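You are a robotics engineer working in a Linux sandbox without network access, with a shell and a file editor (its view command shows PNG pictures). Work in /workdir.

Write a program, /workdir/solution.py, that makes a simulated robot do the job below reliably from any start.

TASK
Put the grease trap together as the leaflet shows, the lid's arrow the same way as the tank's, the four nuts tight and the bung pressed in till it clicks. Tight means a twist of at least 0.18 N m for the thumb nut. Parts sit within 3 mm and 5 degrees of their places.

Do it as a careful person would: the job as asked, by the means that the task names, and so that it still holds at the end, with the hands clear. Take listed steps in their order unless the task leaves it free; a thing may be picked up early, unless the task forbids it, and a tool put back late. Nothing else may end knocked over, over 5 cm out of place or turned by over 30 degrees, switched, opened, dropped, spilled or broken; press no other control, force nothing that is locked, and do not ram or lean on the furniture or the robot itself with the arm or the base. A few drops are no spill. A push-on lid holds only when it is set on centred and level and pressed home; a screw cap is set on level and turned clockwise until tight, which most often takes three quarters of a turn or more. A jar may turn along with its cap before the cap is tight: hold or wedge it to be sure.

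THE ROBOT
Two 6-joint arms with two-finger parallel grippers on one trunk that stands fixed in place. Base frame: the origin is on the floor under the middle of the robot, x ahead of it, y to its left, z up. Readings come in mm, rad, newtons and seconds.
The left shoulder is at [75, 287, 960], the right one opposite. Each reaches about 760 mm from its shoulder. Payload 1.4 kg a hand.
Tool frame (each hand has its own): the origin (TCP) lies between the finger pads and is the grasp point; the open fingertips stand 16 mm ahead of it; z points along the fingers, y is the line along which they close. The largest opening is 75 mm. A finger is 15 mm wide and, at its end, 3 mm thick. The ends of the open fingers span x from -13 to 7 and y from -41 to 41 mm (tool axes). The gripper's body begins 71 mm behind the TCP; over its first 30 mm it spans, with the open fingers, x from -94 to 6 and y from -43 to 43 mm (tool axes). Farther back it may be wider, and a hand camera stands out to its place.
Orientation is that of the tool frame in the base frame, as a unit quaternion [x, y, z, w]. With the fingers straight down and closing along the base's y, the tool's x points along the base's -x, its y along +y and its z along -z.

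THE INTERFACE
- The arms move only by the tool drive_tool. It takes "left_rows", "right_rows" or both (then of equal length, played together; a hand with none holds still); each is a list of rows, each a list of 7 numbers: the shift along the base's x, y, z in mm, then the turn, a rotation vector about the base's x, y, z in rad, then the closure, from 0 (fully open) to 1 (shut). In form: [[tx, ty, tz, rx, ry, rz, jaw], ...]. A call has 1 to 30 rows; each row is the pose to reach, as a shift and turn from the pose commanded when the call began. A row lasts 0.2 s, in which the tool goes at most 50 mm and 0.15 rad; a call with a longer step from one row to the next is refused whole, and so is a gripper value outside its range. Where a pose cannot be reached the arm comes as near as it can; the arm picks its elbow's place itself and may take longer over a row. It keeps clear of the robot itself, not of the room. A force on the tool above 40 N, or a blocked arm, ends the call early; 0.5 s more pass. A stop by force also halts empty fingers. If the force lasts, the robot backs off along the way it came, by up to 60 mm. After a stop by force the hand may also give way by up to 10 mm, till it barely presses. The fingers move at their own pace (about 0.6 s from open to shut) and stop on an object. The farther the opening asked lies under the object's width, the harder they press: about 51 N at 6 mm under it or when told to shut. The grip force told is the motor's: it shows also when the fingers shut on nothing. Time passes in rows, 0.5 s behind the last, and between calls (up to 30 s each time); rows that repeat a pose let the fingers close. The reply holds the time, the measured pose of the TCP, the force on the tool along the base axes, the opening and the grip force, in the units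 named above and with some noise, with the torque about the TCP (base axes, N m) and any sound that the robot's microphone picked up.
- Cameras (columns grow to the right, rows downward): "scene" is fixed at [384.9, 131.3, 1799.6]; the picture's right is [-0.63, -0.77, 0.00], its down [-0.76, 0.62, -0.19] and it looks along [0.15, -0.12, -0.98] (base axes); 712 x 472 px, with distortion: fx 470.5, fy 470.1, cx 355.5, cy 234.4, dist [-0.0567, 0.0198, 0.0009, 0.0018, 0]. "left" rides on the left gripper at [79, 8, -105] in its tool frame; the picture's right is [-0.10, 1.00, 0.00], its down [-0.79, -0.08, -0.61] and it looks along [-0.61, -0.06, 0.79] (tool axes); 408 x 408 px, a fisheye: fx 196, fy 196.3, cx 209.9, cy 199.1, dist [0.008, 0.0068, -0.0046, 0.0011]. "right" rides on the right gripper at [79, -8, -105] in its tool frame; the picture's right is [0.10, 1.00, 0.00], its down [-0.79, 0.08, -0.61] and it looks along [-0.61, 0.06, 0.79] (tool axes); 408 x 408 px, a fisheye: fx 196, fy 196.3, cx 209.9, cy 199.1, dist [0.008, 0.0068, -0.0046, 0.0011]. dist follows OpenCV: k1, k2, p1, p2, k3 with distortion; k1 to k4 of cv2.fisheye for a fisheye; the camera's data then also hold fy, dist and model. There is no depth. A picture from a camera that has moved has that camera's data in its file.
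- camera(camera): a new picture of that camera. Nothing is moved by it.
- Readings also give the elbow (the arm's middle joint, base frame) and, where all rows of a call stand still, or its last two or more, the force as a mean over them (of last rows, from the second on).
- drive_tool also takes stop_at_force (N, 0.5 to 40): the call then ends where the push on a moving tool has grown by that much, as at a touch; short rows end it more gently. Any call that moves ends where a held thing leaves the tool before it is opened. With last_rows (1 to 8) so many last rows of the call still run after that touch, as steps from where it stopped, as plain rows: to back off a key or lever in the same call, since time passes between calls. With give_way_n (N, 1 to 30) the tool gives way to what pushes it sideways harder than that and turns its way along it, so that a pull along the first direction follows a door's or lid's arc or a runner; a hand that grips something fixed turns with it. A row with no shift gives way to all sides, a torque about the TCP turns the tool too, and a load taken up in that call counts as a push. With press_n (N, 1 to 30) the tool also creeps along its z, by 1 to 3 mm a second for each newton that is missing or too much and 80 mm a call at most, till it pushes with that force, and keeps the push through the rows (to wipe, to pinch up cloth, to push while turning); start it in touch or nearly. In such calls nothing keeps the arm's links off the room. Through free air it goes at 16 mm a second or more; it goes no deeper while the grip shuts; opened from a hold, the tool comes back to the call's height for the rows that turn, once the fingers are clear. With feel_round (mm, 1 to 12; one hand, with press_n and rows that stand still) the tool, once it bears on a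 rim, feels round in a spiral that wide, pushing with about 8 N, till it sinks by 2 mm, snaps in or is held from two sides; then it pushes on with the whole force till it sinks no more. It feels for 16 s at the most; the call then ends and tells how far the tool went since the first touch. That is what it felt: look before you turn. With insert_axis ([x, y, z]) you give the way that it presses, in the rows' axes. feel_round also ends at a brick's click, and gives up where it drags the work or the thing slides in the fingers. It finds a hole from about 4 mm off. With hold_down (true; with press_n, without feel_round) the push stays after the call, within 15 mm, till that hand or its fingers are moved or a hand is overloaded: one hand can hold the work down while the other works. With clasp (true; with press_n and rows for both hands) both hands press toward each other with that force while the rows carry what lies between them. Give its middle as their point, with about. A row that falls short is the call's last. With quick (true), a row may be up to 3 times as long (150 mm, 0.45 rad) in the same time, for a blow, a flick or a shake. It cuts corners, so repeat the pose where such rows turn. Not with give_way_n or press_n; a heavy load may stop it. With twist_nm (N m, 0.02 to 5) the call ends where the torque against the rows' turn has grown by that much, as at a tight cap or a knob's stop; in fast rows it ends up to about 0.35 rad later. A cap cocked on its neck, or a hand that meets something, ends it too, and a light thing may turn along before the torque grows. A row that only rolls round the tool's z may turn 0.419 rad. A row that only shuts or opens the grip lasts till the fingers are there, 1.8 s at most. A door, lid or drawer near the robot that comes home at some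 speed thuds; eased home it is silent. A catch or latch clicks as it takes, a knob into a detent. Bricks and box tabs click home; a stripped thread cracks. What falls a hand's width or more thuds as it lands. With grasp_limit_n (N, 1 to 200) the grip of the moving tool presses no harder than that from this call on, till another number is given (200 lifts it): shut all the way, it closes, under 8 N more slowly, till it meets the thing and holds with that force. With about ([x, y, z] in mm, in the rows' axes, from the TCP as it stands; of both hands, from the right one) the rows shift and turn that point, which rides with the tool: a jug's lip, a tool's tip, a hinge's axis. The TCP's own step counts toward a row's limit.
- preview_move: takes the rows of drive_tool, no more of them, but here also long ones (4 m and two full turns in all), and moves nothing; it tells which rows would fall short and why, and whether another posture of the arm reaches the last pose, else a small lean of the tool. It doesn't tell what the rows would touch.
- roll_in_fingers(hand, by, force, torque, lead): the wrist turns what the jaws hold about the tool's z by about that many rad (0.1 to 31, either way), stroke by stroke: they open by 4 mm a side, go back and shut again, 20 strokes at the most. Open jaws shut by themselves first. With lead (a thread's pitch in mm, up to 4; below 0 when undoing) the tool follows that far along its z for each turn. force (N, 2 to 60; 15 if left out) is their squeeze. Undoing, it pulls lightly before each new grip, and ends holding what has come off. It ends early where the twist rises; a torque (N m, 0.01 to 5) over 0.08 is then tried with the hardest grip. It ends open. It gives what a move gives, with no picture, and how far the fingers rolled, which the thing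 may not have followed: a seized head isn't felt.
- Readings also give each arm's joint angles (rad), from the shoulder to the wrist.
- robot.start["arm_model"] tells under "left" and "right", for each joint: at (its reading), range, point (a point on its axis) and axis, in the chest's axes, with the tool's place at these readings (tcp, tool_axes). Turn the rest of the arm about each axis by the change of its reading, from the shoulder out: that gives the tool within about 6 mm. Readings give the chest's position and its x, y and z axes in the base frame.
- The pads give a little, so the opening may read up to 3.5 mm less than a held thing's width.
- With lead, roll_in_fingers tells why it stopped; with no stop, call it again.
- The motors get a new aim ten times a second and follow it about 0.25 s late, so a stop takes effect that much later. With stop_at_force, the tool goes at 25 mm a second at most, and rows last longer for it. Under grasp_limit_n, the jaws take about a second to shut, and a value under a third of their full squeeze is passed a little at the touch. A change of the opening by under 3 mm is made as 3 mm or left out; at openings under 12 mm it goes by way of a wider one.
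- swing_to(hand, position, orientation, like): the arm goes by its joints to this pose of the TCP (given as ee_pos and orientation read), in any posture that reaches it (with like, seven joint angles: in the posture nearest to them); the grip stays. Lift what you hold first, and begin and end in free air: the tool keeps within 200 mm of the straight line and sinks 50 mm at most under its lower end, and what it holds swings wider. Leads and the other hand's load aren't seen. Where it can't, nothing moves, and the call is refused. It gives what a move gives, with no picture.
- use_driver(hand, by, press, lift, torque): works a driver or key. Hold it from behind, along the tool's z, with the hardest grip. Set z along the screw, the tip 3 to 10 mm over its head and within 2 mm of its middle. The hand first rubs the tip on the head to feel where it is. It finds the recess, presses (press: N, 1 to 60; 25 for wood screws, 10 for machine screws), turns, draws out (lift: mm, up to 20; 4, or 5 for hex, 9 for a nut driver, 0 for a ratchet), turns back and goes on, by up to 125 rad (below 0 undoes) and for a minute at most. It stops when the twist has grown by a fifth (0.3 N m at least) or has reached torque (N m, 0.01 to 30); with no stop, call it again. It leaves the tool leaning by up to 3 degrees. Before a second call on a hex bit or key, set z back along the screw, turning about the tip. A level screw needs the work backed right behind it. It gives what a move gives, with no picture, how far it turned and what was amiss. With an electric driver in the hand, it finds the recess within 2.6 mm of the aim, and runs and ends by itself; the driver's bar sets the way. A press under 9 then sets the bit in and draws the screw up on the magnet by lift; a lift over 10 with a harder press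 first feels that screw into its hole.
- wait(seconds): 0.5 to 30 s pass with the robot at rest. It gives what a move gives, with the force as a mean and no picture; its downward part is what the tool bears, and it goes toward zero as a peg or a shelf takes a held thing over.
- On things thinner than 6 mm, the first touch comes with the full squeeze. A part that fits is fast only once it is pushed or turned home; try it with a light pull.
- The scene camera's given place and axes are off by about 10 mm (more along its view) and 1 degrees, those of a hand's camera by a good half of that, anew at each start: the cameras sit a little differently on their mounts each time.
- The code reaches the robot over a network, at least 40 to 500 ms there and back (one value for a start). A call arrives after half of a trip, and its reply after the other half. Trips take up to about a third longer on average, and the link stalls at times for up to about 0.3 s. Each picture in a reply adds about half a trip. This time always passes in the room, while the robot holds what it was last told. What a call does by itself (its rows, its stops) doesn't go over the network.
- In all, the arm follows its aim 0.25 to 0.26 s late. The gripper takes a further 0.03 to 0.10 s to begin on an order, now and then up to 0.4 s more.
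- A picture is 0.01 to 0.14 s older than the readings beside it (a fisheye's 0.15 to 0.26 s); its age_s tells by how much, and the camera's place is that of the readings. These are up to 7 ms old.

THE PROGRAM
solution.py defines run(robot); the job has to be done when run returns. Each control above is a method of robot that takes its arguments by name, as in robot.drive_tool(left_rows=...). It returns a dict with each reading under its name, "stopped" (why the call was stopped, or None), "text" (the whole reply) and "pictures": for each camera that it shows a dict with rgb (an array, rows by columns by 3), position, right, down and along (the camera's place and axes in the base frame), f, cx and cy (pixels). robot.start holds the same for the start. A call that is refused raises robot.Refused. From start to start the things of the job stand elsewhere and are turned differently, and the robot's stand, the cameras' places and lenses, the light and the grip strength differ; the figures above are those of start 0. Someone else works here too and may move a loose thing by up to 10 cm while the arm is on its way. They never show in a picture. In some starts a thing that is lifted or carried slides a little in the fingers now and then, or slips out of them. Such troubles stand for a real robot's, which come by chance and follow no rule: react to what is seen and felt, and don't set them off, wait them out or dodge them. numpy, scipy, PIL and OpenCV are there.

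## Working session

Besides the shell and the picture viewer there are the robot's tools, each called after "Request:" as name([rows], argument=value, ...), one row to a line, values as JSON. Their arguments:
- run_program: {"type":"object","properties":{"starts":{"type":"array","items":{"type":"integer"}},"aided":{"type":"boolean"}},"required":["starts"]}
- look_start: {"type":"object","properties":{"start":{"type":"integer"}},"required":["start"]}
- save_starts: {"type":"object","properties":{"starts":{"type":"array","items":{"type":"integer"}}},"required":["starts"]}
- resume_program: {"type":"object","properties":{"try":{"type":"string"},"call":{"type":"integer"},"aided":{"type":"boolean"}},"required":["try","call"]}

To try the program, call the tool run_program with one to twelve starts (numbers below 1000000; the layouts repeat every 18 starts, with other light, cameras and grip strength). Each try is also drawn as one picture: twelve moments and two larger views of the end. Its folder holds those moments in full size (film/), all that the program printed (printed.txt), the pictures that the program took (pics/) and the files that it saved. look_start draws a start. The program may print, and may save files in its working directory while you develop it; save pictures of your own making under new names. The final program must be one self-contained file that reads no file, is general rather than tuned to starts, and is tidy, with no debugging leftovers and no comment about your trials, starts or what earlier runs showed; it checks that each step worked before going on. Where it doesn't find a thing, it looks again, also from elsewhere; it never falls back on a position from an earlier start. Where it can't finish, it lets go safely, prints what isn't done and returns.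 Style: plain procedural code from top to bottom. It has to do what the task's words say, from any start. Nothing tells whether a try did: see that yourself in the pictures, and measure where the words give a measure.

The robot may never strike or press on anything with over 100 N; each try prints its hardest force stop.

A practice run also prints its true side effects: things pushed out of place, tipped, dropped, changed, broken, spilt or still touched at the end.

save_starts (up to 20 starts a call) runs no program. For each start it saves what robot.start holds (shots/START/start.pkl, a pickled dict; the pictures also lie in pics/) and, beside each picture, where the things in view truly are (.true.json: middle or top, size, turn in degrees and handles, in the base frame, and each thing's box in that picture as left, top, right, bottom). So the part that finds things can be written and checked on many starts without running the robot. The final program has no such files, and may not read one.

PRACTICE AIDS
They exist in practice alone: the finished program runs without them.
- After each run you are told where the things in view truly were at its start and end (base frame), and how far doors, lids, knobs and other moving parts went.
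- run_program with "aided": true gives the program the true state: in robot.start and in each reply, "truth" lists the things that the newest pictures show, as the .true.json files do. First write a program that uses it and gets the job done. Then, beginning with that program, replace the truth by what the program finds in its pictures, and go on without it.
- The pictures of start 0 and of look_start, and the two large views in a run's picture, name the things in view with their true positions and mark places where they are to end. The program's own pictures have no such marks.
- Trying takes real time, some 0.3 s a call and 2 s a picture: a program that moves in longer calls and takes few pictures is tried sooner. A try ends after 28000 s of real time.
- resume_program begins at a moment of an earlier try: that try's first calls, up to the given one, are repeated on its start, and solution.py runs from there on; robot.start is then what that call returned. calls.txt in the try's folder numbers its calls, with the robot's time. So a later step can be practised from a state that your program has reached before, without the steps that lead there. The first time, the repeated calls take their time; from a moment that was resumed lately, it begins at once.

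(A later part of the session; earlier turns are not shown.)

```bash
cd /workdir && cat src/b_shapes.py | sed -n 1,103p; cat build.py; cat dev/full.py | head -0; ls dev; cat lq.sh lg.sh
```

```text
# ---------------------------------------------------------------- shapes
# A shape has edge samples, to be found in pictures, and convex solids, which hide and obstruct.
# Sample columns: point, tangent, normals of both faces, widths of both faces, length, kind, colour.

SHARP, SMOOTH, PRINTED = 0, 1, 2
ANY, RED, ORANGE = (0, 0, 0), (1, -.6, -.4), (.8, 0, -.8)
YELLOW, BLUE, DARK = (.5, .5, -1), (-1, 0, 1), (-.58, -.58, -.58)


def edge(a, b, n1, n2, w1, w2, kind, colour):
    length = np.linalg.norm(b - a)
    count = int(length / 2.03) + 1
    points = a + np.outer((np.arange(count) + .5) / count, b - a)
    rest = np.r_[(b - a) / length, n1, n2, w1, w2, length / count, kind, colour]
    return np.hstack([points, np.tile(rest, (count, 1))])


def rectangle(x0, x1, y0, y1, radius=0):
    corners = []
    for k, (x, y) in enumerate([(x1 - radius, y1 - radius), (x0 + radius, y1 - radius),
                                (x0 + radius, y0 + radius), (x1 - radius, y0 + radius)]):
        for a in (k + np.linspace(0, 1, 6 if radius else 1)) * np.pi / 2:
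            corners.append((x + radius * np.cos(a), y + radius * np.sin(a)))
    return np.array(corners)


def circle(radius, x=0, y=0, sides=28):
    a = np.arange(sides) * 2 * np.pi / sides
    return np.c_[x + radius * np.cos(a), y + radius * np.sin(a)]


def outline_edges(outline, z0, z1, colour=ANY, top=True, bottom=True, upright=True, rim=99):
    """Edges of an upright prism; a clockwise outline is a hole, and z0 == z1 is a printed mark."""
    ring = np.c_[outline, np.zeros(len(outline))]
    along = np.roll(ring, -1, 0) - ring
    size = np.linalg.norm(along, axis=1)
    out = np.cross(unit(along), UP)
    rim = min(rim, np.ptp(outline, axis=0).min())
    parts = []
    for k, a in enumerate(ring):
        b = a + along[k]
        if top:
            kind = PRINTED if z0 == z1 else SHARP
            parts.append(edge(a + z1 * UP, b + z1 * UP, UP, out[k], rim, z1 - z0, kind, colour))
        if bottom and z1 > z0:
            parts.append(edge(a + z0 * UP, b + z0 * UP, -UP, out[k], rim, z1 - z0, SHARP, colour))
        if upright and z1 > z0:
            kind = SMOOTH if out[k] @ out[k - 1] > .8 else SHARP
            parts.append(edge(a + z0 * UP, a + z1 * UP, out[k - 1], out[k], size[k - 1], size[k], kind, colour))
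    return np.vstack(parts)


def hull(points):
    planes = ConvexHull(points).equations
    return planes[np.unique(planes.round(4), axis=0, return_index=True)[1]]


def block(outline, z0, z1):
    return hull([(x, y, z) for x, y in outline for z in (z0, z1)])


def shape(edges=(), solids=()):
    return {"edges": np.vstack([np.zeros((0, 19)), *edges]), "solids": list(solids)}


def prism(outline, z0, z1, colour=ANY, **which):
    return shape([outline_edges(outline, z0, z1, colour, **which)],
                 [block(outline[::2] if len(outline) > 20 else outline, z0, z1)])


def mark(outline, z, colour=ANY):
    return shape([outline_edges(outline, z, z, colour)])


def rim(outline, z0, z1, width=99):
    return shape([outline_edges(outline[::-1], z0, z1, bottom=False, upright=False, rim=width)])


def walls(x0, y0, x1, y1, z0, z1):
    """Four solids that leave the middle, 2 * x0 by 2 * y0, free."""
    return shape(solids=[block(rectangle(*r), z0, z1) for r in
                         [(x0, x1, -y1, y1), (-x1, -x0, -y1, y1), (-x1, x1, y0, y1), (-x1, x1, -y1, -y0)]])


def plate(height, colour=ANY):
    """A thin plate; its corners count several times, as they alone show its height when it is seen edge-on."""
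    part = prism(rectangle(-1.5, 1.5, -60.8, 60.8), 0, height, colour)
    edges = part["edges"]
    corners = edges[abs(edges[:, 3]) > .9] * np.r_[0, np.ones(13), 2, np.ones(4)]
    return shape([edges, *[corners] * 3], part["solids"])


def placed(M, part):
    edges, R = part["edges"].copy(), M[:3, :3]
    edges[:, :12] = (edges[:, :12].reshape(-1, 3) @ R.T).reshape(-1, 12)
    edges[:, :3] += M[:3, 3]
    return shape([edges], [planes @ inverse(M) for planes in part["solids"]])


def joined(*parts):
    return shape([p["edges"] for p in parts], [s for p in parts for s in p["solids"]])

"""build.py final | build.py dev/x.py [run call]"""
import sys,glob,base64,zlib
src=''.join(open(f).read() for f in sorted(glob.glob('/workdir/src/[a-z]_*.py')))
if sys.argv[1]=='final':
    src=''.join(l for l in src.splitlines(True) if not l.rstrip().endswith('#dev'))
else:
    src+=open('/workdir/dev/wrap.py').read()+open(sys.argv[1]).read()
    if len(sys.argv)>2:
        d=sorted(glob.glob('/workdir/runs/%s*'%sys.argv[2]))[0];print(d)
        src+='\nRESUME=(%d,%r)\n'%(int(sys.argv[3]),base64.b64encode(zlib.compress(open(d+'/ck_%s.pkl'%sys.argv[3],'rb').read())).decode())
    src+='\nrun=_dev_run(run)\n'
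open('/workdir/solution.py','w').write(src);compile(src,'s','exec')
b1.py
common.py
full.py
l1.py
l2.py
n1.py
n2.py
n3.py
n4.py
n5.py
n6.py
p1.py
stop.py
t1.py
wrap.py
x1.py
x2.py
#!/bin/bash
# lq.sh run from to : compact log
./lg.sh $1 $2 $3 "  see\|  load\|^ \|^$\|^<\|^During\|^Trace\|^SystemExit${4:+\\|$4}" | sed 's/ F \[.*open/ open/; s/ lag \[.*//; s/\.00//g' | cut -c1-${W:-150}
#!/bin/bash
# lg.sh run from to [pattern-to-drop]
awk -v a=$2 -v b=$3 '{n=substr($1,2)+0} n>=a && n<=b' $(ls -d /workdir/runs/$1* | sort | head -1)/dev.txt | grep -v "${4:-  see}" | sed 's/np.float64//g; s/array//g; s/  */ /g' | cut -c1-${W:-210}
```

```bash
cd /workdir && grep -h "drag\|stud \|far \|TROUBLE" runs/035_start6/dev.txt | cut -c1-260 | head -50
```

```text
[0] far 0 656.92
[19] stud F [0.9 0.2 2. ] T [ 6. 10.  0.] open 5.20 grip 50.20 lag [ 2.1 12.5  9.9  8.6 -3.8 -1.3]
[21] drag 6.50 [-1.2 -0.9  0. ] 0.21 [-68.5 -15.6   0. ] [-0.3 41.9  0.2] tilt [-0.1 -0. ] [[584.0, -67.0, 818.0], -95.0, 0] F [ 7.8  1.9 -0.2] T [-12.   1.  -3.] open 5.20 grip 49.90 lag [ 33.1 -11.3  21.5 103.4 -49.6  18.8]
[23] drag 8.00 [-0.1 -0.4  0. ] 0.41 [-68.3 -15.4   0. ] [ 0.1 41.8  0.3] tilt [0.1 0. ] [[584.0, -67.0, 818.0], -95.0, 0] F [ 9.7  1.  -0.2] T [ -7. -11.   6.] open 5.20 grip 49.80 lag [ 38.9  -9.3  25.  145.6 -73.5  13.3]
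[25] drag 8.00 [-6.7 -0.8  0. ] 6.13 [-68.1 -14.5   0. ] [-0.8 38.8  0.4] tilt [-0.1 -0. ] [[581.0, -66.0, 818.0], -93.0, 0] F [3.5 4.7 1. ] T [-10. -20.  -4.] open 5.20 grip 49.80 lag [ 40.3  13.4   1.3 151.4 -77.9  26. ]
[27] drag 8.00 [-2.8 -0.6  0. ] 3.03 [-61.9 -14.2   0. ] [-1.3 37.8  0.4] tilt [-0.  -0.1] [[580.0, -65.0, 818.0], -92.0, 0] F [13.6 -2.5  0.4] T [ 2. -3. -4.] open 5.20 grip 50.00 lag [ 41.8  -8.8  32.9 139.1 -85.1  32.1]
[29] drag 8.00 [-3.9 -0.7 -0. ] 3.80 [-58.9 -13.5   0. ] [-2.1 35.9  0.4] tilt [-0.1 -0.1] [[578.0, -65.0, 818.0], -91.0, 0] F [6.7 2.8 0.2] T [-16. -22.  -8.] open 5.20 grip 50.00 lag [ 41.4  -7.6  27.3 146.2 -83.5  34. ]
[31] drag 8.00 [-3.  -0.8  0. ] 2.73 [-55.1 -13.2   0. ] [-2.3 34.8  0.3] tilt [-0.1 -0. ] [[577.0, -64.0, 818.0], -90.0, 0] F [10.5  1.2  0.6] T [ -6. -13.  -1.] open 5.20 grip 50.40 lag [ 41.7 -10.1  33.7 139.8 -85.   36.5]
[33] drag 8.00 [-4.3 -0.8 -0. ] 4.00 [-52.5 -12.4   0. ] [-3.  33.   0.4] tilt [-0.1 -0.1] [[575.0, -64.0, 818.0], -89.0, 0] F [5.9 4.2 1.3] T [  5. -21.  -2.] open 5.20 grip 50.00 lag [ 40.2  -1.3  17.3 160.2 -87.3  30. ]
[35] drag 8.00 [-5.2 -1.4  0. ] 4.99 [-48.5 -11.7   0. ] [-3.4 30.6  0.5] tilt [-0.1 -0.1] [[572.0, -63.0, 818.0], -88.0, 0] F [14.9 -2.1  1. ] T [13.  8. -5.] open 5.20 grip 49.90 lag [ 39.2  -1.   19.  155.8 -85.1  33. ]
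[37] drag 8.00 [-3.7 -0.7 -0. ] 3.54 [-43.7 -10.4   0. ] [-4.2 28.8  0.5] tilt [-0.1 -0.1] [[570.0, -62.0, 818.0], -87.0, 0] F [ 8.5  2.  -0.9] T [ -7. -25. -11.] open 5.20 grip 49.20 lag [ 40.8  -5.7  25.2 152.5 -87.9  34.5]
[39] drag 9.50 [-2.2 -0.4  0. ] 1.91 [-40.2  -9.8   0. ] [-4.4 27.9  0.6] tilt [-0.1 -0.1] [[569.0, -62.0, 818.0], -86.0, 0] F [12.5  0.2  0.4] T [ 7. -3. -4.] open 5.20 grip 50.00 lag [ 43.6  -7.3  28.4 152.8 -86.1  39.1]
[41] drag 9.50 [-9.1 -3.1  0. ] 9.25 [-38.4  -9.2   0. ] [-5.1 23.6  0.5] tilt [ 0.2 -0. ] [[565.0, -60.0, 818.0], -83.0, 0] F [12.1 -0.4  1.6] T [11. -8. -3.] open 5.20 grip 49.80 lag [  40.1   -4.6   34.4  155.3 -102.7   29.2]
[43] drag 9.50 [-11.7  -3.5  -0. ] 11.31 [-29.7  -5.8   0. ] [-6.8 17.9  0.4] tilt [0.1 0. ] [[559.0, -59.0, 818.0], -80.0, 0] F [9.4 0.1 2.4] T [ -7. -22.  -7.] open 5.60 grip 50.20 lag [ 36.7  -4.1  33.8 137.6 -94.4  30.8]
[45] drag 9.50 [-9.5 -3.5  0. ] 9.10 [-18.8  -2.7   0. ] [-7.6 13.3  0.3] tilt [0. 0.] [[554.0, -57.0, 818.0], -77.0, 0] F [10.4 -1.5  2.5] T [16. -7. -4.] open 5.60 grip 49.60 lag [ 36.1  -4.5  36.1 149.9 -90.7  30.1]
[47] drag 9.50 [-6.  -2.5  0. ] 4.57 [-10.1   0.5   0. ] [-8.  10.4  0.4] tilt [0.  0.1] [[551.0, -56.0, 818.0], -76.0, 0] F [10.8 -1.1  1.6] T [ 10.   5. -17.] open 5.20 grip 50.00 lag [ 30.   -7.7  46.3 182.2 -69.1  23.3]
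[50] far 0 587.27
[270] far 0 587.44
[311] far 0 582.36
[344] on stud 1.12 -5.36 F [-9.3  3.5 -2.2] T [-10. -38.   3.] open 26.20 grip 49.90 lag [ 0.8  5.3 -6.4  9.4 -8.8 -1.3]
[434] == done far left nut t=726 real=448
[452] stud F [-3.7  3.4  5.3] T [ 8.  8. -2.] open 5.20 grip 50.60 lag [  4.1  37.4   4.3 -21.1  -0.5  -1.6]
[454] drag 6.50 [-0.2  1.2 -0. ] 0.42 [68.9 15.1 -0. ] [-9.7  8.4  0.1] tilt [0.1 0.4] [[551.0, -56.0, 818.0], -75.0, 0] F [-12.6   2.2  -0.1] T [  2. -24.   1.] open 5.20 grip 49.50 lag [-32.3  16.9 -32.7 -85.9  53.6 -21.4]
[456] drag 8.00 [-0.3  0.1 -0. ] -0.14 [68.7 13.9 -0. ] [-9.5  7.9  0.1] tilt [0.1 0.5] [[551.0, -56.0, 818.0], -75.0, 0] F [-12.6   0.6   0. ] T [ 10. -27.   1.] open 5.60 grip 49.70 lag [ -39.7   14.   -33.5 -127.1   81.9  -10.3]
[458] drag 9.50 [-0.   0.1  0. ] 0.11 [68.9 13.9 -0. ] [-9.5  7.9  0.4] tilt [0.1 0.5] [[551.0, -56.0, 818.0], -75.0, 0] F [-8.4 -2.2  1.6] T [25.  2. -2.] open 5.60 grip 49.40 lag [ -45.3   12.1  -34.5 -153.5   89.1  -19.6]
[460] drag 11.00 [-0.2  0.3 -0. ] -0.14 [68.8 13.8 -0. ] [-9.9  7.9  0.1] tilt [0.2 0.5] [[551.0, -56.0, 818.0], -76.0, 0] F [-11.9  -1.8   1. ] T [26.  3.  6.] open 5.60 grip 49.50 lag [ -51.6   10.2  -39.6 -177.   101.8  -28.5]
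[462] drag 12.50 [0.1 0.5 0. ] 0.33 [68.9 13.6 -0. ] [-10.3   8.    0.1] tilt [0.1 0.6] [[551.0, -56.0, 818.0], -76.0, 0] F [-13.2  -1.8   1.9] T [25. -2.  1.] open 5.60 grip 50.00 lag [ -55.5    9.7  -42.8 -202.6  120.5  -30.5]
[464] drag 11.50 [22.4 14.6  0. ] 24.57 [68.7 13.2 -0. ] [-14.3  19.8   0.3] tilt [0.1 0.4] [[563.0, -52.0, 818.0], -82.0, 0] F [-10.    1.7  -1.9] T [-23.  45.  -9.] open 5.60 grip 49.90 lag [ -21.6    1.6  -44.1 -188.   121.6  -26.3]
[466] drag 11.50 [ 3.5  3.  -0. ] 3.01 [46.4 -0.9 -0. ] [-15.9  21.1   0.2] tilt [0.2 0.3] [[564.0, -51.0, 818.0], -83.0, 0] F [-15.    2.2  -1.3] T [-4. 13. -2.] open 5.20 grip 49.80 lag [ -39.2   12.3  -59.8 -229.4   74.9  -37.9]
[468] drag 13.00 [ 2.  1. -0.] 1.54 [43.3 -4.  -0. ] [-16.2  21.9  -0. ] tilt [0.2 0.3] [[565.0, -51.0, 818.0], -84.0, 0] F [-15.6   1.9  -0.3] T [21.  2.  5.] open 5.20 grip 50.00 lag [ -37.3    9.6  -57.8 -243.2   66.3  -36.3]
[470] drag 12.00 [18.7  8.9 -0. ] 17.22 [41.7 -5.  -0. ] [-18.6  31.2  -0.2] tilt [0.2 0.3] [[574.0, -49.0, 818.0], -89.0, 0] F [-11.5   5.4  -2.1] T [-28.  44.  -4.] open 5.60 grip 50.20 lag [ -12.7   -4.7  -47.9 -256.3   66.2  -34.9]
[472] drag 13.50 [ 0.8 -0.   0. ] -0.19 [ 23.3 -13.9  -0. ] [-18.8  30.9  -0.1] tilt [0.2 0.3] [[575.0, -49.0, 818.0], -89.0, 0] F [-16.4   8.2  -0.7] T [ 22. -14.   7.] open 5.20 grip 49.70 lag [  -5.2    8.7  -60.2 -287.6  -19.7  -22.2]
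[473] TROUBLE sliding the tank's left end back the left arm was stopped: stopped in row 2 (left hand): the arm was blocked; the commanded pose is now the measured one
[500] stud F [-1.2  1.4  1.8] T [ -2. -10.   1.] open 5.60 grip 50.00 lag [ 3.5 16.1  9.6 31.9 -8.3  9.2]
[502] drag 6.50 [ 1.4  2.6 -0. ] -0.80 [ 22.7 -13.4  -0. ] [-20.4  31.7  -0.3] tilt [0.2 0.4] [[575.0, -49.0, 818.0], -89.0, 0] F [-9.8  5.7  0.6] T [  0. -12.   2.] open 5.60 grip 50.10 lag [   3.    30.3  -64.4 -106.9   -6.5    7.6]
[504] drag 8.00 [-0.2 -0.6 -0. ] 0.24 [ 22.3 -15.6  -0. ] [-19.5  31.4  -0.4] tilt [0.2 0.4] [[575.0, -49.0, 818.0], -89.0, 0] F [-11.4   7.6  -0.6] T [  5. -17.  -2.] open 5.60 grip 50.30 lag [   3.8   25.6  -63.7 -142.6  -13.    11.5]
[506] drag 9.50 [-0.2 -0.9 -0. ] 0.51 [ 22.5 -14.9  -0. ] [-18.3  31.3  -0.3] tilt [0.2 0.4] [[575.0, -49.0, 818.0], -89.0, 0] F [-10.8   6.5   1.9] T [10. -7.  1.] open 5.60 grip 50.10 lag [   2.3   15.8  -52.7 -193.5  -11.1   12.6]
[508] drag 11.00 [0.1 0.2 0. ] -0.08 [ 22.6 -13.9  -0. ] [-18.6  31.4  -0.2] tilt [0.2 0.3] [[575.0, -49.0, 818.0], -89.0, 0] F [-11.6   7.4   0.9] T [21. 15. -4.] open 5.60 grip 50.00 lag [   1.6   15.8  -59.4 -244.5   -9.9    8.4]
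[510] drag 12.50 [-0.5 -0.8 -0. ] 0.12 [ 22.5 -14.1  -0. ] [-17.9  31.   -0.3] tilt [0.3 0.3] [[575.0, -49.0, 818.0], -89.0, 0] F [-14.8   9.7   0.6] T [ 6.  1. -1.] open 5.60 grip 50.10 lag [   0.6   12.6  -61.6 -282.1  -16.     8. ]
[512] drag 14.00 [ 0.3 -0.  -0. ] 0.47 [ 22.9 -13.3  -0. ] [-17.9  31.5  -0.4] tilt [0.4 0.3] [[575.0, -49.0, 818.0], -89.0, 0] F [-16.7  10.   -0.4] T [13. 20. -3.] open 5.60 grip 50.10 lag [  -0.2    5.7  -56.3 -326.9  -11.9    4.9]
[514] drag 15.50 [1.9 2.5 0. ] 0.19 [ 22.4 -13.3  -0. ] [-20.1  32.8  -0.4] tilt [0.3 0.3] [[575.0, -49.0, 818.0], -89.0, 0] F [-18.1  10.9   0.1] T [11. 15.  3.] open 5.20 grip 49.90 lag [   3.1    1.8  -55.1 -367.7  -15.6    0.9]
[515] TROUBLE sliding the tank's left end back the left arm was stopped: stopped in row 2 (left hand): the arm was blocked; the commanded pose is now the measured one
[539] stud F [ 3.  -1.3  3.2] T [-2.  5.  2.] open 5.60 grip 49.50 lag [-3.3  3.1 24.1 39.6 -1.1  0.9]
[541] drag 6.50 [ 0.8  0.8 -0. ] -0.14 [ 21.6 -13.8  -0. ] [-19.   32.1  -0.5] tilt [0.3 0.4] [[575.0, -49.0, 818.0], -89.0, 0] F [-12.4   8.4   0.2] T [-12.  -6.   1.] open 5.60 grip 50.20 lag [   4.8   10.9  -27.9 -141.4   -5.4    5.9]
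[543] drag 8.00 [-0.3 -0.4  0. ] -0.03 [ 21.1 -14.8  -0. ] [-18.8  32.   -0.4] tilt [0.3 0.4] [[576.0, -49.0, 818.0], -89.0, 0] F [-8.6  6.   3.1] T [ 9. 17. -1.] open 5.60 grip 49.70 lag [   1.9    8.6  -22.8 -195.6  -20.7   -0.2]
[545] drag 9.50 [ 0.1 -0.1 -0. ] 0.04 [ 21.4 -14.4  -0. ] [-18.7  32.1  -0.4] tilt [0.4 0.3] [[576.0, -49.0, 818.0], -89.0, 0] F [-8.3  5.9  3.7] T [ 9. 23. -4.] open 5.60 grip 49.90 lag [   1.3    5.6  -17.5 -226.4  -18.5   -0.4]
[547] drag 11.00 [ 0.4  0.4 -0. ] 0.03 [ 21.4 -14.3  -0. ] [-19.1  32.2  -0.5] tilt [0.3 0.4] [[576.0, -49.0, 818.0], -89.0, 0] F [-5.8  4.   5.7] T [12. 22. -2.] open 5.60 grip 50.50 lag [   3.1   -0.8  -19.7 -258.9  -18.1    0.8]
[549] drag 12.50 [ 0.3  0.7 -0. ] -0.22 [ 21.1 -14.7  -0. ] [-19.9  32.3  -0.6] tilt [0.3 0.4] [[576.0, -49.0, 818.0], -89.0, 0] F [-13.7   9.    1.4] T [2. 1. 2.] open 5.60 grip 49.90 lag [   5.3    7.4  -51.1 -294.1  -24.7    5.7]
[551] drag 14.00 [ 0.2  0.1 -0. ] 0.08 [ 20.9 -15.4  -0. ] [-19.9  32.5  -0.7] tilt [0.4 0.4] [[576.0, -49.0, 818.0], -89.0, 0] F [-13.2  10.5   1.8] T [ 8. 18. -3.] open 5.60 grip 49.90 lag [   9.3    6.1  -56.2 -327.   -31.3   10.3]
[553] drag 15.50 [0.4 0.3 0. ] 0.14 [ 20.8 -15.4  -0. ] [-20.1  32.8  -0.7] tilt [0.4 0.4] [[576.0, -49.0, 818.0], -89.0, 0] F [-17.   12.4   1.3] T [ 2. 11. -4.] open 5.60 grip 49.80 lag [  10.     5.3  -61.6 -361.1  -33.9   17.7]
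```

```bash
cd /workdir && cp -r src src_ctx7 && cat dev/wrap.py dev/full.py | cut -c1-220; grep -h "plan nut\|turned" runs/035_start6/dev.txt | cut -c1-170 | sed -n '1,6p;20,40p'
```

```text
# ================================================================ development harness (not in the final program)
import pickle as _pk, time as _time, copy as _copy, traceback as _tb, base64 as _b64, zlib as _zl
np.set_printoptions(precision=1, suppress=True, linewidth=220)
DEV = dict(n=0, truth=None, pics=[], calls=[], t0=_time.time())
def _state(): return _copy.deepcopy({k: v for k, v in vars(S).items() if not k.startswith('__') and k not in ('robot', 'picture', 'reply')})
class _Proxy:
    def __init__(s, r): s.r = r; s.start = r.start; s.Refused = r.Refused
    def __getattr__(s, name):
        f = getattr(s.r, name)
        def call(**k):
            out = f(**k); DEV['n'] += 1
            if out.get('truth') and name == 'camera': DEV['truth'] = out['truth']
            if name == 'camera':
                DEV['pics'].append(dict(n=DEV['n'], cam=k['camera'], pic={a: b for a, b in out['pictures'][k['camera']].items() if a != 'rgb'}, png=cv2.imencode('.png', out['pictures'][k['camera']]['rgb'])[1], state=_sta
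            else:
                DEV['calls'].append(dict(n=DEV['n'], name=name, k=k, out={a: b for a, b in out.items() if a not in ('pictures', 'truth')}, note=DEV.get('note')))
                for l in out['text'].split('\n'):
                    if not any(l.startswith(p) for p in ('stops so far', 'time_s', 'left_', 'right_', 'chest', 'left joints allow', 'right joints allow')) and l.strip(): log('!!', l[:260])
            return out
        return call
_lines = []
def log(*a):
    s = '[%d] ' % DEV['n'] + ' '.join(('%.2f' % x) if isinstance(x, float) else str(x) for x in a); _lines.append(s)
    open('dev.txt', 'a').write(s + '\n')
_tf0 = try_fit
def try_fit(picture, name, *a, **k):
    fit, seen, H = _tf0(picture, name, *a, **k)
    if DEV['pics']: DEV['pics'][-1]['fits'].append(dict(name=name, seen=seen, **({k: fit[k] for k in ('pose', 'match', 'count', 'matches', 'information', 'score')} | {'uv': fit['samples']['uv']} if fit else {})))
    return fit, seen, H
_see0 = see
def see(picture, name, *a, **k):
    before = inverse(camera_at(picture['camera'])) @ where(name)
    r = _see0(picture, name, *a, **k)
    f = DEV['pics'][-1]['fits'][-1] if DEV['pics'] and DEV['pics'][-1]['fits'] else {}
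    log('  see', picture['camera'], name, r, *((f['count'], float(f['match'])) if 'count' in f else ()), between(before, inverse(camera_at(picture['camera'])) @ where(name)) * [1, 1, 1, 57.3, 57.3, 57.3])
    return r
_TN = dict(tank='tank', screen='screen', baffle='baffle', weir='weir', strainer='strainer', pipe='pipe', lid='lid', bung='bung', nut='nut')
_HH = dict(tank=66, screen=45, baffle=46, weir=36, strainer=46, pipe=40, lid=16, bung=12.5, nut=9)
def truth_of(name):
    key = name.split()[0]; c = [t for t in DEV['truth'] or [] if key in t['name'] and 'leaflet' not in t['name']]
    if not c: return None
    p = apply(where(name), (0, 0, _HH[key]))
    return min(c, key=lambda t: np.linalg.norm(np.array(t['centre']) - p))
def tell(name):
    """truth and belief, both in the tank's frame"""
    t, k = truth_of(name), truth_of('tank') or DEV.get('tank')
    if t is None or k is None: return log('  truth', name, 'not shown')
    DEV['tank'] = k; W = pose(k['centre'][:2] + [752], rot_z(k['yaw'] * DEG)); M = inverse(where('tank')) @ where(name)
    log('  truth', name, apply(inverse(W), t['centre']) - (0, 0, _HH[name.split()[0]]), 'yaw', t['yaw'] - k['yaw'], 'tilt', t['tilt'], '| belief', apply(M, (0, 0, _HH[name.split()[0]])) - (0, 0, _HH[name.split()[0]]), 'y
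def checkpoint(label):
    DEV['note'] = label; log('== ' + label, 't=%.0f real=%.0f' % (S.reply['time_s'], _time.time() - DEV['t0']))
    _pk.dump(_state(), open('ck_%d.pkl' % DEV['n'], 'wb'))
RESUME = None
def resumed(robot):
    if RESUME is None: return False
    for k, v in _pk.loads(_zl.decompress(_b64.b64decode(RESUME[1]))).items(): setattr(S, k, v)
    S.robot = robot; DEV['n'] = RESUME[0]; take_reply(robot.wait(seconds=.5)); return True
def _dev_run(main):
    def run(robot):
        robot = _Proxy(robot); DEV['truth'] = robot.start.get('truth')
        try: main(robot)
        except BaseException as e:
            log('EXC', _tb.format_exc()[-1500:]); print('EXC', repr(e))
        log('end real=%.0f' % (_time.time() - DEV['t0']))
        _pk.dump(dict(pics=DEV['pics'], calls=DEV['calls']), open('log.pkl', 'wb'))
    return run
def rd(hand): 
    r=S.reply;return 'F',np.array(r[hand+'_contact_force']),'T',np.array(r[hand+'_wrist_torque'])*100,'open',r[hand+'_opening'],'grip',r[hand+'_finger_force'],'lag',trailing(hand)*1e3
def rel(name,to='tank'):
    M=inverse(where(to))@where(name);return M[:3,3],'tilt',np.arctan2(M[:2,2],M[2,2])/DEG
_att0=attempt
def attempt(what,*a):
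    S.step=what; r=_att0(what,*a)
    if DEV.get('stop')==what: raise SystemExit
    return r
_ck0=checkpoint
def checkpoint(label):
    S.done=label.startswith('done '); _ck0(label)
    DEV['nt']=DEV.get('nt',0)+label.startswith('trouble')
    if DEV.get('stop')==label or DEV['nt']>=DEV.get('troubles',99): raise SystemExit
def resumed_at(robot,steps):
    if not resumed(robot): return 0
    return [s[0] for s in steps].index(S.step)+S.done
_begin0=begin
def begin(robot): return _begin0(robot) if RESUME is None else None
DEV['troubles']=3
[311] plan nut 1 -18.66 left lean 0.0 [ 0.   0.  11.1] 40.00 take reach/room 176 -3.00 short 0 leave reach/room [41, 33] 8.50
[311] plan nut 2 -28.63 left lean 0.0 [ 0.   0.  11.1] 40.00 take reach/room 123 -5.10 short 0 leave reach/room [41, 33] 8.50
[311] plan nut 3 -26.20 left lean 0.0 [ 0.   0.  11.1] 40.00 take reach/room 78 -2.90 short 0 leave reach/room [41, 33] 8.50
[311] plan nut 4 3.06 left lean 0.0 [ 0.   0.  11.1] 40.00 take reach/room 29 2.20 short 0 leave reach/room [41, 33] 8.50
[311] plan nut 4 3.06 left lean 0.0 [ 0.   0.  11.1] 40.00 take reach/room 29 2.20 short 0 leave reach/room [41, 33] 8.50
[355] turned 0.25 False -0.21 126.44 [4.5 0.2 0. ] open 26.90 grip 12.30 lag [-10.6   9.4  25.5   6.9  19.1  -4.2]
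[418] turned 3.75 False 0.33 122.79 [7.5 8.9 0. ] open 26.60 grip 8.40 lag [ -8.4  45.9 -20.2  50.1  21.5 -11.8]
[423] turned 4.00 False 0.17 122.52 [1.7 0.6 0. ] open 26.90 grip 10.90 lag [ -4.8  36.6 -22.4  33.1   8.7  -6.8]
[426] turned 4.25 False 0.39 122.22 [2.4 1.7 0. ] open 26.90 grip 8.80 lag [ -6.9  35.  -28.5  45.8   3.9 -13. ]
[429] turned 4.50 False 0.36 121.98 [1.9 1.2 0. ] open 26.90 grip 10.20 lag [ -5.7  43.3 -34.6  46.5   6.9 -11.7]
[432] turned 4.75 True 0.38 121.37 [4.2 1.  0. ] open 26.20 grip 38.30 lag [ -8.6  35.8 -23.7  45.   10.5 -16.4]
```

```bash
cd /workdir && for r in 035_start6 035_start1; do grep -h -A1 "turned\|stroke" runs/$r/dev.txt | grep -v "^--\|  see" | sed 's/open.*grip/g/; s/yaw.*|/|/' | paste - - | cut -c1-230; done; ls runs/035_start6; grep -i "nut" runs/035_start6/*.txt -l
```

```text
[347] stroke 40.00 45.00 -45.00	[355] turned 0.25 False -0.21 126.44 [4.5 0.2 0. ] g 12.30 lag [-10.6   9.4  25.5   6.9  19.1  -4.2]
[355]   truth nut 4 [-107.2   75.3  125. ] | belief [-108.3   73.8  126.4] yaw 0.2 tilt 0.8	[360] turned 0.50 False 0.08 125.24 [6.7 2.2 0. ] g 11.90 lag [-10.7  18.7  12.9  24.7  19.3 -11.9]
[360]   truth nut 4 [-107.2   75.3  125. ] | belief [-108.3   73.7  125.2] yaw 0.2 tilt 0.7	[365] turned 0.75 False 0.33 125.42 [2.2 4.6 0. ] g 11.00 lag [ -7.5  27.8 -23.2  40.3   0.2 -10.5]
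[365]   truth nut 4 [-107.2   75.3  124. ] | belief [-108.4   73.7  125.4] yaw 0.3 tilt 0.7	[368] turned 1.00 False 0.27 125.39 [2.5 0.8 0. ] g 9.20 lag [ -5.8  36.2 -22.4  38.6   6.8  -9.3]
[368]   truth nut 4 [-107.2   75.3  124. ] | belief [-108.5   73.7  125.4] yaw 0.2 tilt 0.6	[371] turned 1.25 False 0.31 124.93 [2.8 1.5 0. ] g 11.60 lag [ -6.4  40.1 -29.1  45.7  11.8  -9. ]
[371]   truth nut 4 [-107.2   75.3  124. ] | belief [-108.4   73.7  124.9] yaw 0.2 tilt 0.5	[376] turned 1.50 False 0.25 124.89 [4.6 5.3 0. ] g 11.80 lag [ -7.6  37.2 -11.5  36.3  11.5 -13. ]
[376]   truth nut 4 [-107.2   75.3  124. ] | belief [-108.4   73.7  124.9] yaw 0.2 tilt 0.5	[381] turned 1.75 False 0.49 124.68 [3.  3.7 0. ] g 11.40 lag [ -7.8  36.1 -38.2  54.9   4.7 -14.2]
[381]   truth nut 4 [-107.2   75.3  123. ] | belief [-108.4   73.7  124.7] yaw 0.2 tilt 0.5	[384] turned 2.00 False 0.32 124.51 [2.5 0.4 0. ] g 8.50 lag [ -7.   36.6 -24.5  40.8   3.8 -10.9]
[384]   truth nut 4 [-107.2   75.3  123. ] | belief [-108.4   73.7  124.5] yaw 0.2 tilt 0.5	[389] turned 2.25 False 0.25 123.98 [6.2 3.1 0. ] g 11.90 lag [ -8.9  31.2 -10.3  41.6  19.4 -10.9]
[389]   truth nut 4 [-107.2   75.3  123. ] | belief [-108.3   73.7  124. ] yaw 0.2 tilt 0.5	[394] turned 2.50 False 0.38 123.75 [2.8 0.3 0. ] g 10.50 lag [ -7.3  39.2 -33.   47.    9.4 -13.9]
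[394]   truth nut 4 [-107.2   75.3  123. ] | belief [-108.3   73.8  123.7] yaw 0.2 tilt 0.5	[398] turned 2.75 False 0.27 123.58 [1.7 3.9 0. ] g 10.80 lag [ -6.5  28.8 -22.2  37.2   1.7  -9.4]
[398]   truth nut 4 [-107.2   75.3  122. ] | belief [-108.3   73.8  123.6] yaw 0.2 tilt 0.5	[403] turned 3.00 False 0.32 123.39 [3.1 0.9 0. ] g 8.80 lag [ -7.3  34.2 -24.9  42.1   8.  -11.6]
[403]   truth nut 4 [-107.2   75.3  122. ] | belief [-108.3   73.8  123.4] yaw 0.2 tilt 0.5	[408] turned 3.25 False 0.33 123.08 [3.  4.4 0. ] g 9.60 lag [ -7.   33.1 -35.3  48.6  11.   -7.6]
[408]   truth nut 4 [-107.2   75.3  122. ] | belief [-108.3   73.7  123.1] yaw 0.2 tilt 0.5	[413] turned 3.50 False 0.23 122.85 [5.3 3.5 0. ] g 8.70 lag [ -8.3  35.6 -15.3  38.9  16.5 -10.7]
[413]   truth nut 4 [-107.2   75.3  122. ] | belief [-108.3   73.7  122.9] yaw 0.2 tilt 0.5	[418] turned 3.75 False 0.33 122.79 [7.5 8.9 0. ] g 8.40 lag [ -8.4  45.9 -20.2  50.1  21.5 -11.8]
[418]   truth nut 4 [-107.2   75.3  121. ] | belief [-108.3   73.7  122.8] yaw 0.2 tilt 0.5	[423] turned 4.00 False 0.17 122.52 [1.7 0.6 0. ] g 10.90 lag [ -4.8  36.6 -22.4  33.1   8.7  -6.8]
[423]   truth nut 4 [-107.2   75.3  121. ] | belief [-108.3   73.7  122.5] yaw 0.2 tilt 0.5	[426] turned 4.25 False 0.39 122.22 [2.4 1.7 0. ] g 8.80 lag [ -6.9  35.  -28.5  45.8   3.9 -13. ]
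[426]   truth nut 4 [-107.2   75.3  121. ] | belief [-108.3   73.7  122.2] yaw 0.2 tilt 0.5	[429] turned 4.50 False 0.36 121.98 [1.9 1.2 0. ] g 10.20 lag [ -5.7  43.3 -34.6  46.5   6.9 -11.7]
[429]   truth nut 4 [-107.2   75.3  121. ] | belief [-108.4   73.8  122. ] yaw 0.2 tilt 0.5	[432] turned 4.75 True 0.38 121.37 [4.2 1.  0. ] g 38.30 lag [ -8.6  35.8 -23.7  45.   10.5 -16.4]
[432]   truth nut 4 [-107.2   75.3  120. ] | belief [-108.3   73.7  121.4] yaw 0.2 tilt 0.5	
[341] stroke 10.00 70.00 -70.00	[343] crept 1.92
[348] turned 0.39 False 0.07 125.91 [1.4 0.7 0. ] g 12.70 lag [  2.2  -0.4  11.1  17.4  -9.1 -13.6]	[348]   truth nut 4 [-108.8   73.1  125. ] | belief [-109.2   74.5  125.9] yaw -0.0 tilt 0.4
[352] turned 0.78 False 0.01 125.35 [1.9 0.5 0. ] g 13.10 lag [ 2.9 -2.6 16.  10.2 -4.5 -9. ]	[352]   truth nut 4 [-108.8   73.1  125. ] | belief [-109.2   74.5  125.3] yaw -0.1 tilt 0.4
[356] turned 1.17 False -0.02 124.89 [1.5 1.9 0. ] g 8.10 lag [ 3.8  2.1 17.2  8.8 -2.5 -6.6]	[356]   truth nut 4 [-108.8   73.1  124. ] | belief [-109.3   74.5  124.9] yaw -0.1 tilt 0.3
[360] turned 1.56 False -0.01 124.48 [3.3 1.7 0. ] g 10.50 lag [ 2.   1.5 17.6  7.9  0.1 -7.6]	[360]   truth nut 4 [-108.8   73.1  124. ] | belief [-109.3   74.4  124.5] yaw -0.1 tilt 0.4
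[365] turned 1.94 False -0.01 123.95 [2.4 0.1 0. ] g 12.70 lag [ 1.6 -0.  12.9 12.9 -6.3 -6.9]	[365]   truth nut 4 [-108.8   73.1  123. ] | belief [-109.3   74.4  124. ] yaw -0.1 tilt 0.4
[369] turned 2.33 False 0.03 123.44 [4.4 1.9 0. ] g 8.80 lag [ -0.8   0.8  19.3   9.1  -6.1 -10.8]	[369]   truth nut 4 [-108.8   73.1  123. ] | belief [-109.3   74.4  123.4] yaw -0.1 tilt 0.4
[373] turned 2.72 False 0.00 122.82 [0.6 1.5 0. ] g 12.30 lag [ 5.4  2.6 14.2 10.8 -8.6 -7.9]	[373]   truth nut 4 [-108.8   73.1  123. ] | belief [-109.3   74.4  122.8] yaw -0.1 tilt 0.4
[377] turned 3.11 False 0.02 122.54 [2.8 1.3 0. ] g 12.30 lag [ 1.7  4.2 11.3 15.  -4.  -9.7]	[377]   truth nut 4 [-108.8   73.1  122. ] | belief [-109.3   74.4  122.5] yaw -0.2 tilt 0.5
[382] turned 3.50 False 0.02 122.09 [1.6 1.2 0. ] g 8.90 lag [ 2.9 -4.  15.5 11.1 -6.7 -9.9]	[382]   truth nut 4 [-108.8   73.1  122. ] | belief [-109.4   74.4  122.1] yaw -0.2 tilt 0.5
[386] turned 3.89 False 0.02 121.66 [4.1 1.6 0. ] g 9.20 lag [  0.2   1.2  17.3  11.3  -2.7 -10.1]	[386]   truth nut 4 [-108.8   73.1  121. ] | belief [-109.3   74.4  121.7] yaw -0.2 tilt 0.5
[391] turned 4.28 False 0.01 121.45 [1.2 0.1 0. ] g 13.00 lag [ 4.1  0.3 12.3 12.  -8.3 -8.7]	[391]   truth nut 4 [-108.8   73.1  121. ] | belief [-109.4   74.3  121.5] yaw -0.2 tilt 0.5
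[395] turned 4.67 False 0.00 121.15 [1.8 0.  0. ] g 9.30 lag [ 3.3 -3.  18.4  8.3 -4.  -8.6]	[395]   truth nut 4 [-108.8   73.1  121. ] | belief [-109.3   74.3  121.1] yaw -0.3 tilt 0.5
[399] turned 5.06 False 0.04 120.63 [3.2 1.7 0. ] g 8.20 lag [  0.6   6.6   8.2  17.6  -7.1 -10.9]	[399]   truth nut 4 [-108.8   73.1  120. ] | belief [-109.3   74.3  120.6] yaw -0.2 tilt 0.5
[403] turned 5.31 True 0.04 120.00 [1.7 0.9 0. ] g 35.90 lag [  2.7  16.    8.3   0.9  -4.3 -12.9]	[403]   truth nut 4 [-108.8   73.1  120. ] | belief [-109.3   74.3  120. ] yaw -0.3 tilt 0.5
[407] turned 5.56 True 0.07 119.71 [3.1 0.3 0. ] g 35.70 lag [  0.7  15.2   7.2   9.2  -8.4 -15.2]	[407]   truth nut 4 [-108.8   73.1  120. ] | belief [-109.3   74.3  119.7] yaw -0.3 tilt 0.5
[411] turned 5.81 True 0.05 119.45 [1.6 0.2 0. ] g 35.90 lag [  2.6  14.3   6.7   4.8  -6.1 -13.7]	[411]   truth nut 4 [-108.1   73.8  119. ] | belief [-109.3   74.3  119.5] yaw -0.3 tilt 0.5
[415] turned 6.06 True 0.35 119.28 [2.4 1.1 0. ] g 35.60 lag [  3.2  11.5   7.5   8.1  -8.1 -44.5]	[415]   truth nut 4 [-108.1   73.8  119. ] | belief [-109.3   74.3  119.3] yaw -0.3 tilt 0.5
[443] stroke 40.00 70.00 -70.00	[445] crept 1.77
calls.txt
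ck_0.pkl
ck_110.pkl
ck_122.pkl
ck_126.pkl
ck_147.pkl
ck_158.pkl
ck_162.pkl
ck_184.pkl
ck_193.pkl
ck_197.pkl
ck_236.pkl
ck_248.pkl
ck_252.pkl
ck_270.pkl
ck_286.pkl
ck_290.pkl
ck_311.pkl
ck_323.pkl
ck_327.pkl
ck_347.pkl
ck_434.pkl
ck_473.pkl
ck_50.pkl
ck_515.pkl
ck_554.pkl
ck_70.pkl
ck_74.pkl
dev.txt
film
film.png
log.pkl
pics
printed.txt
solution.py
runs/035_start6/dev.txt
```

```bash
cd /workdir && grep -c "turned\|twist" runs/*/dev.txt | grep -v ":0"; cat lib.py | cut -c1-200 | head -40; cat dev/n6.py | cut -c1-200
```

```text
runs/015_start1/dev.txt:9
runs/023_start11/dev.txt:17
runs/035_start1/dev.txt:17
runs/035_start6/dev.txt:19
import glob as _g, sys as _s
for _f in sorted(_g.glob('/workdir/src/[a-y]_*.py')): exec(compile(open(_f).read(),_f,'exec'))
from tl import load,sheet,rundir
def draw(pic,items,s=2,gamma=.75,crop=None):
    im=cv2.resize((255*(pic['rgb']/255.)**gamma).astype(np.uint8),None,fx=s,fy=s,interpolation=cv2.INTER_CUBIC)
    for uv,col in items:
        for i,p in enumerate(uv):
            c=col if isinstance(col,tuple) else ((0,255,0) if col[i]>.5 else (255,0,0))
            cv2.circle(im,tuple(int(v*16) for v in (p+.5)*s-.5),10 if s<4 else 16,c,-1,cv2.LINE_AA,4)
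    if crop: im=im[crop[1]*s:(crop[1]+crop[3])*s,crop[0]*s:(crop[0]+crop[2])*s]
    return im
def truth_pose(l,name,k=0,z=752.):
    t=[t for t in l['truth'] if name in t['name']][k]
    return pose(t['centre'][:2]+[z],rot_z(t['yaw']*DEG))
def adj(M):
    R,p=M[:3,:3],M[:3,3];A=np.zeros((6,6));A[:3,:3]=A[3:,3:]=R;A[:3,3:]=np.cross(p,R.T).T;return A
def ortho(pic,M,o,ex,ey,w,h,s):
    a,b=np.meshgrid(np.arange(0,w,1/s),np.arange(0,h,1/s))
    P=np.array(o)+a[...,None]*np.array(ex)+b[...,None]*np.array(ey)
    uv=project(pic,apply(M,P)).astype(np.float32)
    return cv2.remap(pic['rgb'],uv[...,0],uv[...,1],cv2.INTER_CUBIC)
import pickle
from tl import plot
def logof(d): return pickle.load(open(sorted(_g.glob('/workdir/runs/%s*'%d))[0]+'/log.pkl','rb'))
def restore(p):
    for k,v in pickle.loads(pickle.dumps(p['state'])).items(): setattr(S,k,v)
    pic=dict(p['pic']);pic['rgb']=cv2.imdecode(p['png'],1);pic['camera']=p['cam'];return pic
class _Fake:
    def __init__(s,n): s.start=pickle.load(open('/workdir/shots/%d/start.pkl'%n,'rb'))
LAY=pickle.load(open('/workdir/lay.pkl','rb'))
def ideal(n):
    global see_fingers
    f=see_fingers;see_fingers=lambda p:None
    begin(_Fake(n));see_fingers=f
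    put('board',None,LAY[n]@inverse(BOARD_PLACE['tank']))
    for name,place in BOARD_PLACE.items(): put(name,'board',where('board')@place)
    S.table=740
def log(*a): print(*[('%.2f'%x) if isinstance(x,float) else x for x in a])
def tell(*a): pass
exec_=0
def twist(hand,name):
    J=arm_jacobian(hand,S.q[hand],where(name)[:3,3]+12*UP)
    dq=np.linalg.solve(J,(0,0,0,0,0,-1))
    return float(dq@(trailing(hand)*STIFFNESS)), float(abs(dq)@(FRICTION*STIFFNESS)),dq*100
def run(robot):
    resumed(robot); hand='left'; name='nut 1'
    b0=heading(where(name)[:3,3]-shoulder(hand))
    G=lambda b,t=25: pose(where(name)[:3,3])@grip_at((0,0,11.5),t*DEG,b0+b)
    move(hand,G(.5),15);look(hand,'tank','lid',name);settle(hand,G(.5),1,2,.03)
    b=.5
    for force,n in ((200,20),):
        set_jaws(hand,0,force)
        for i in range(n):
            b-=.07
            drive(hand,commands_along(hand,[G(b)]));snapshot(hand)
            actual=heading(-where(hand)[:3,0])-b0
            log(force,'cmd',b/DEG,'is',actual/DEG,'nut',truth_of(name)['yaw'],truth_of('tank')['yaw'],*twist(hand,name),*rd(hand))
```

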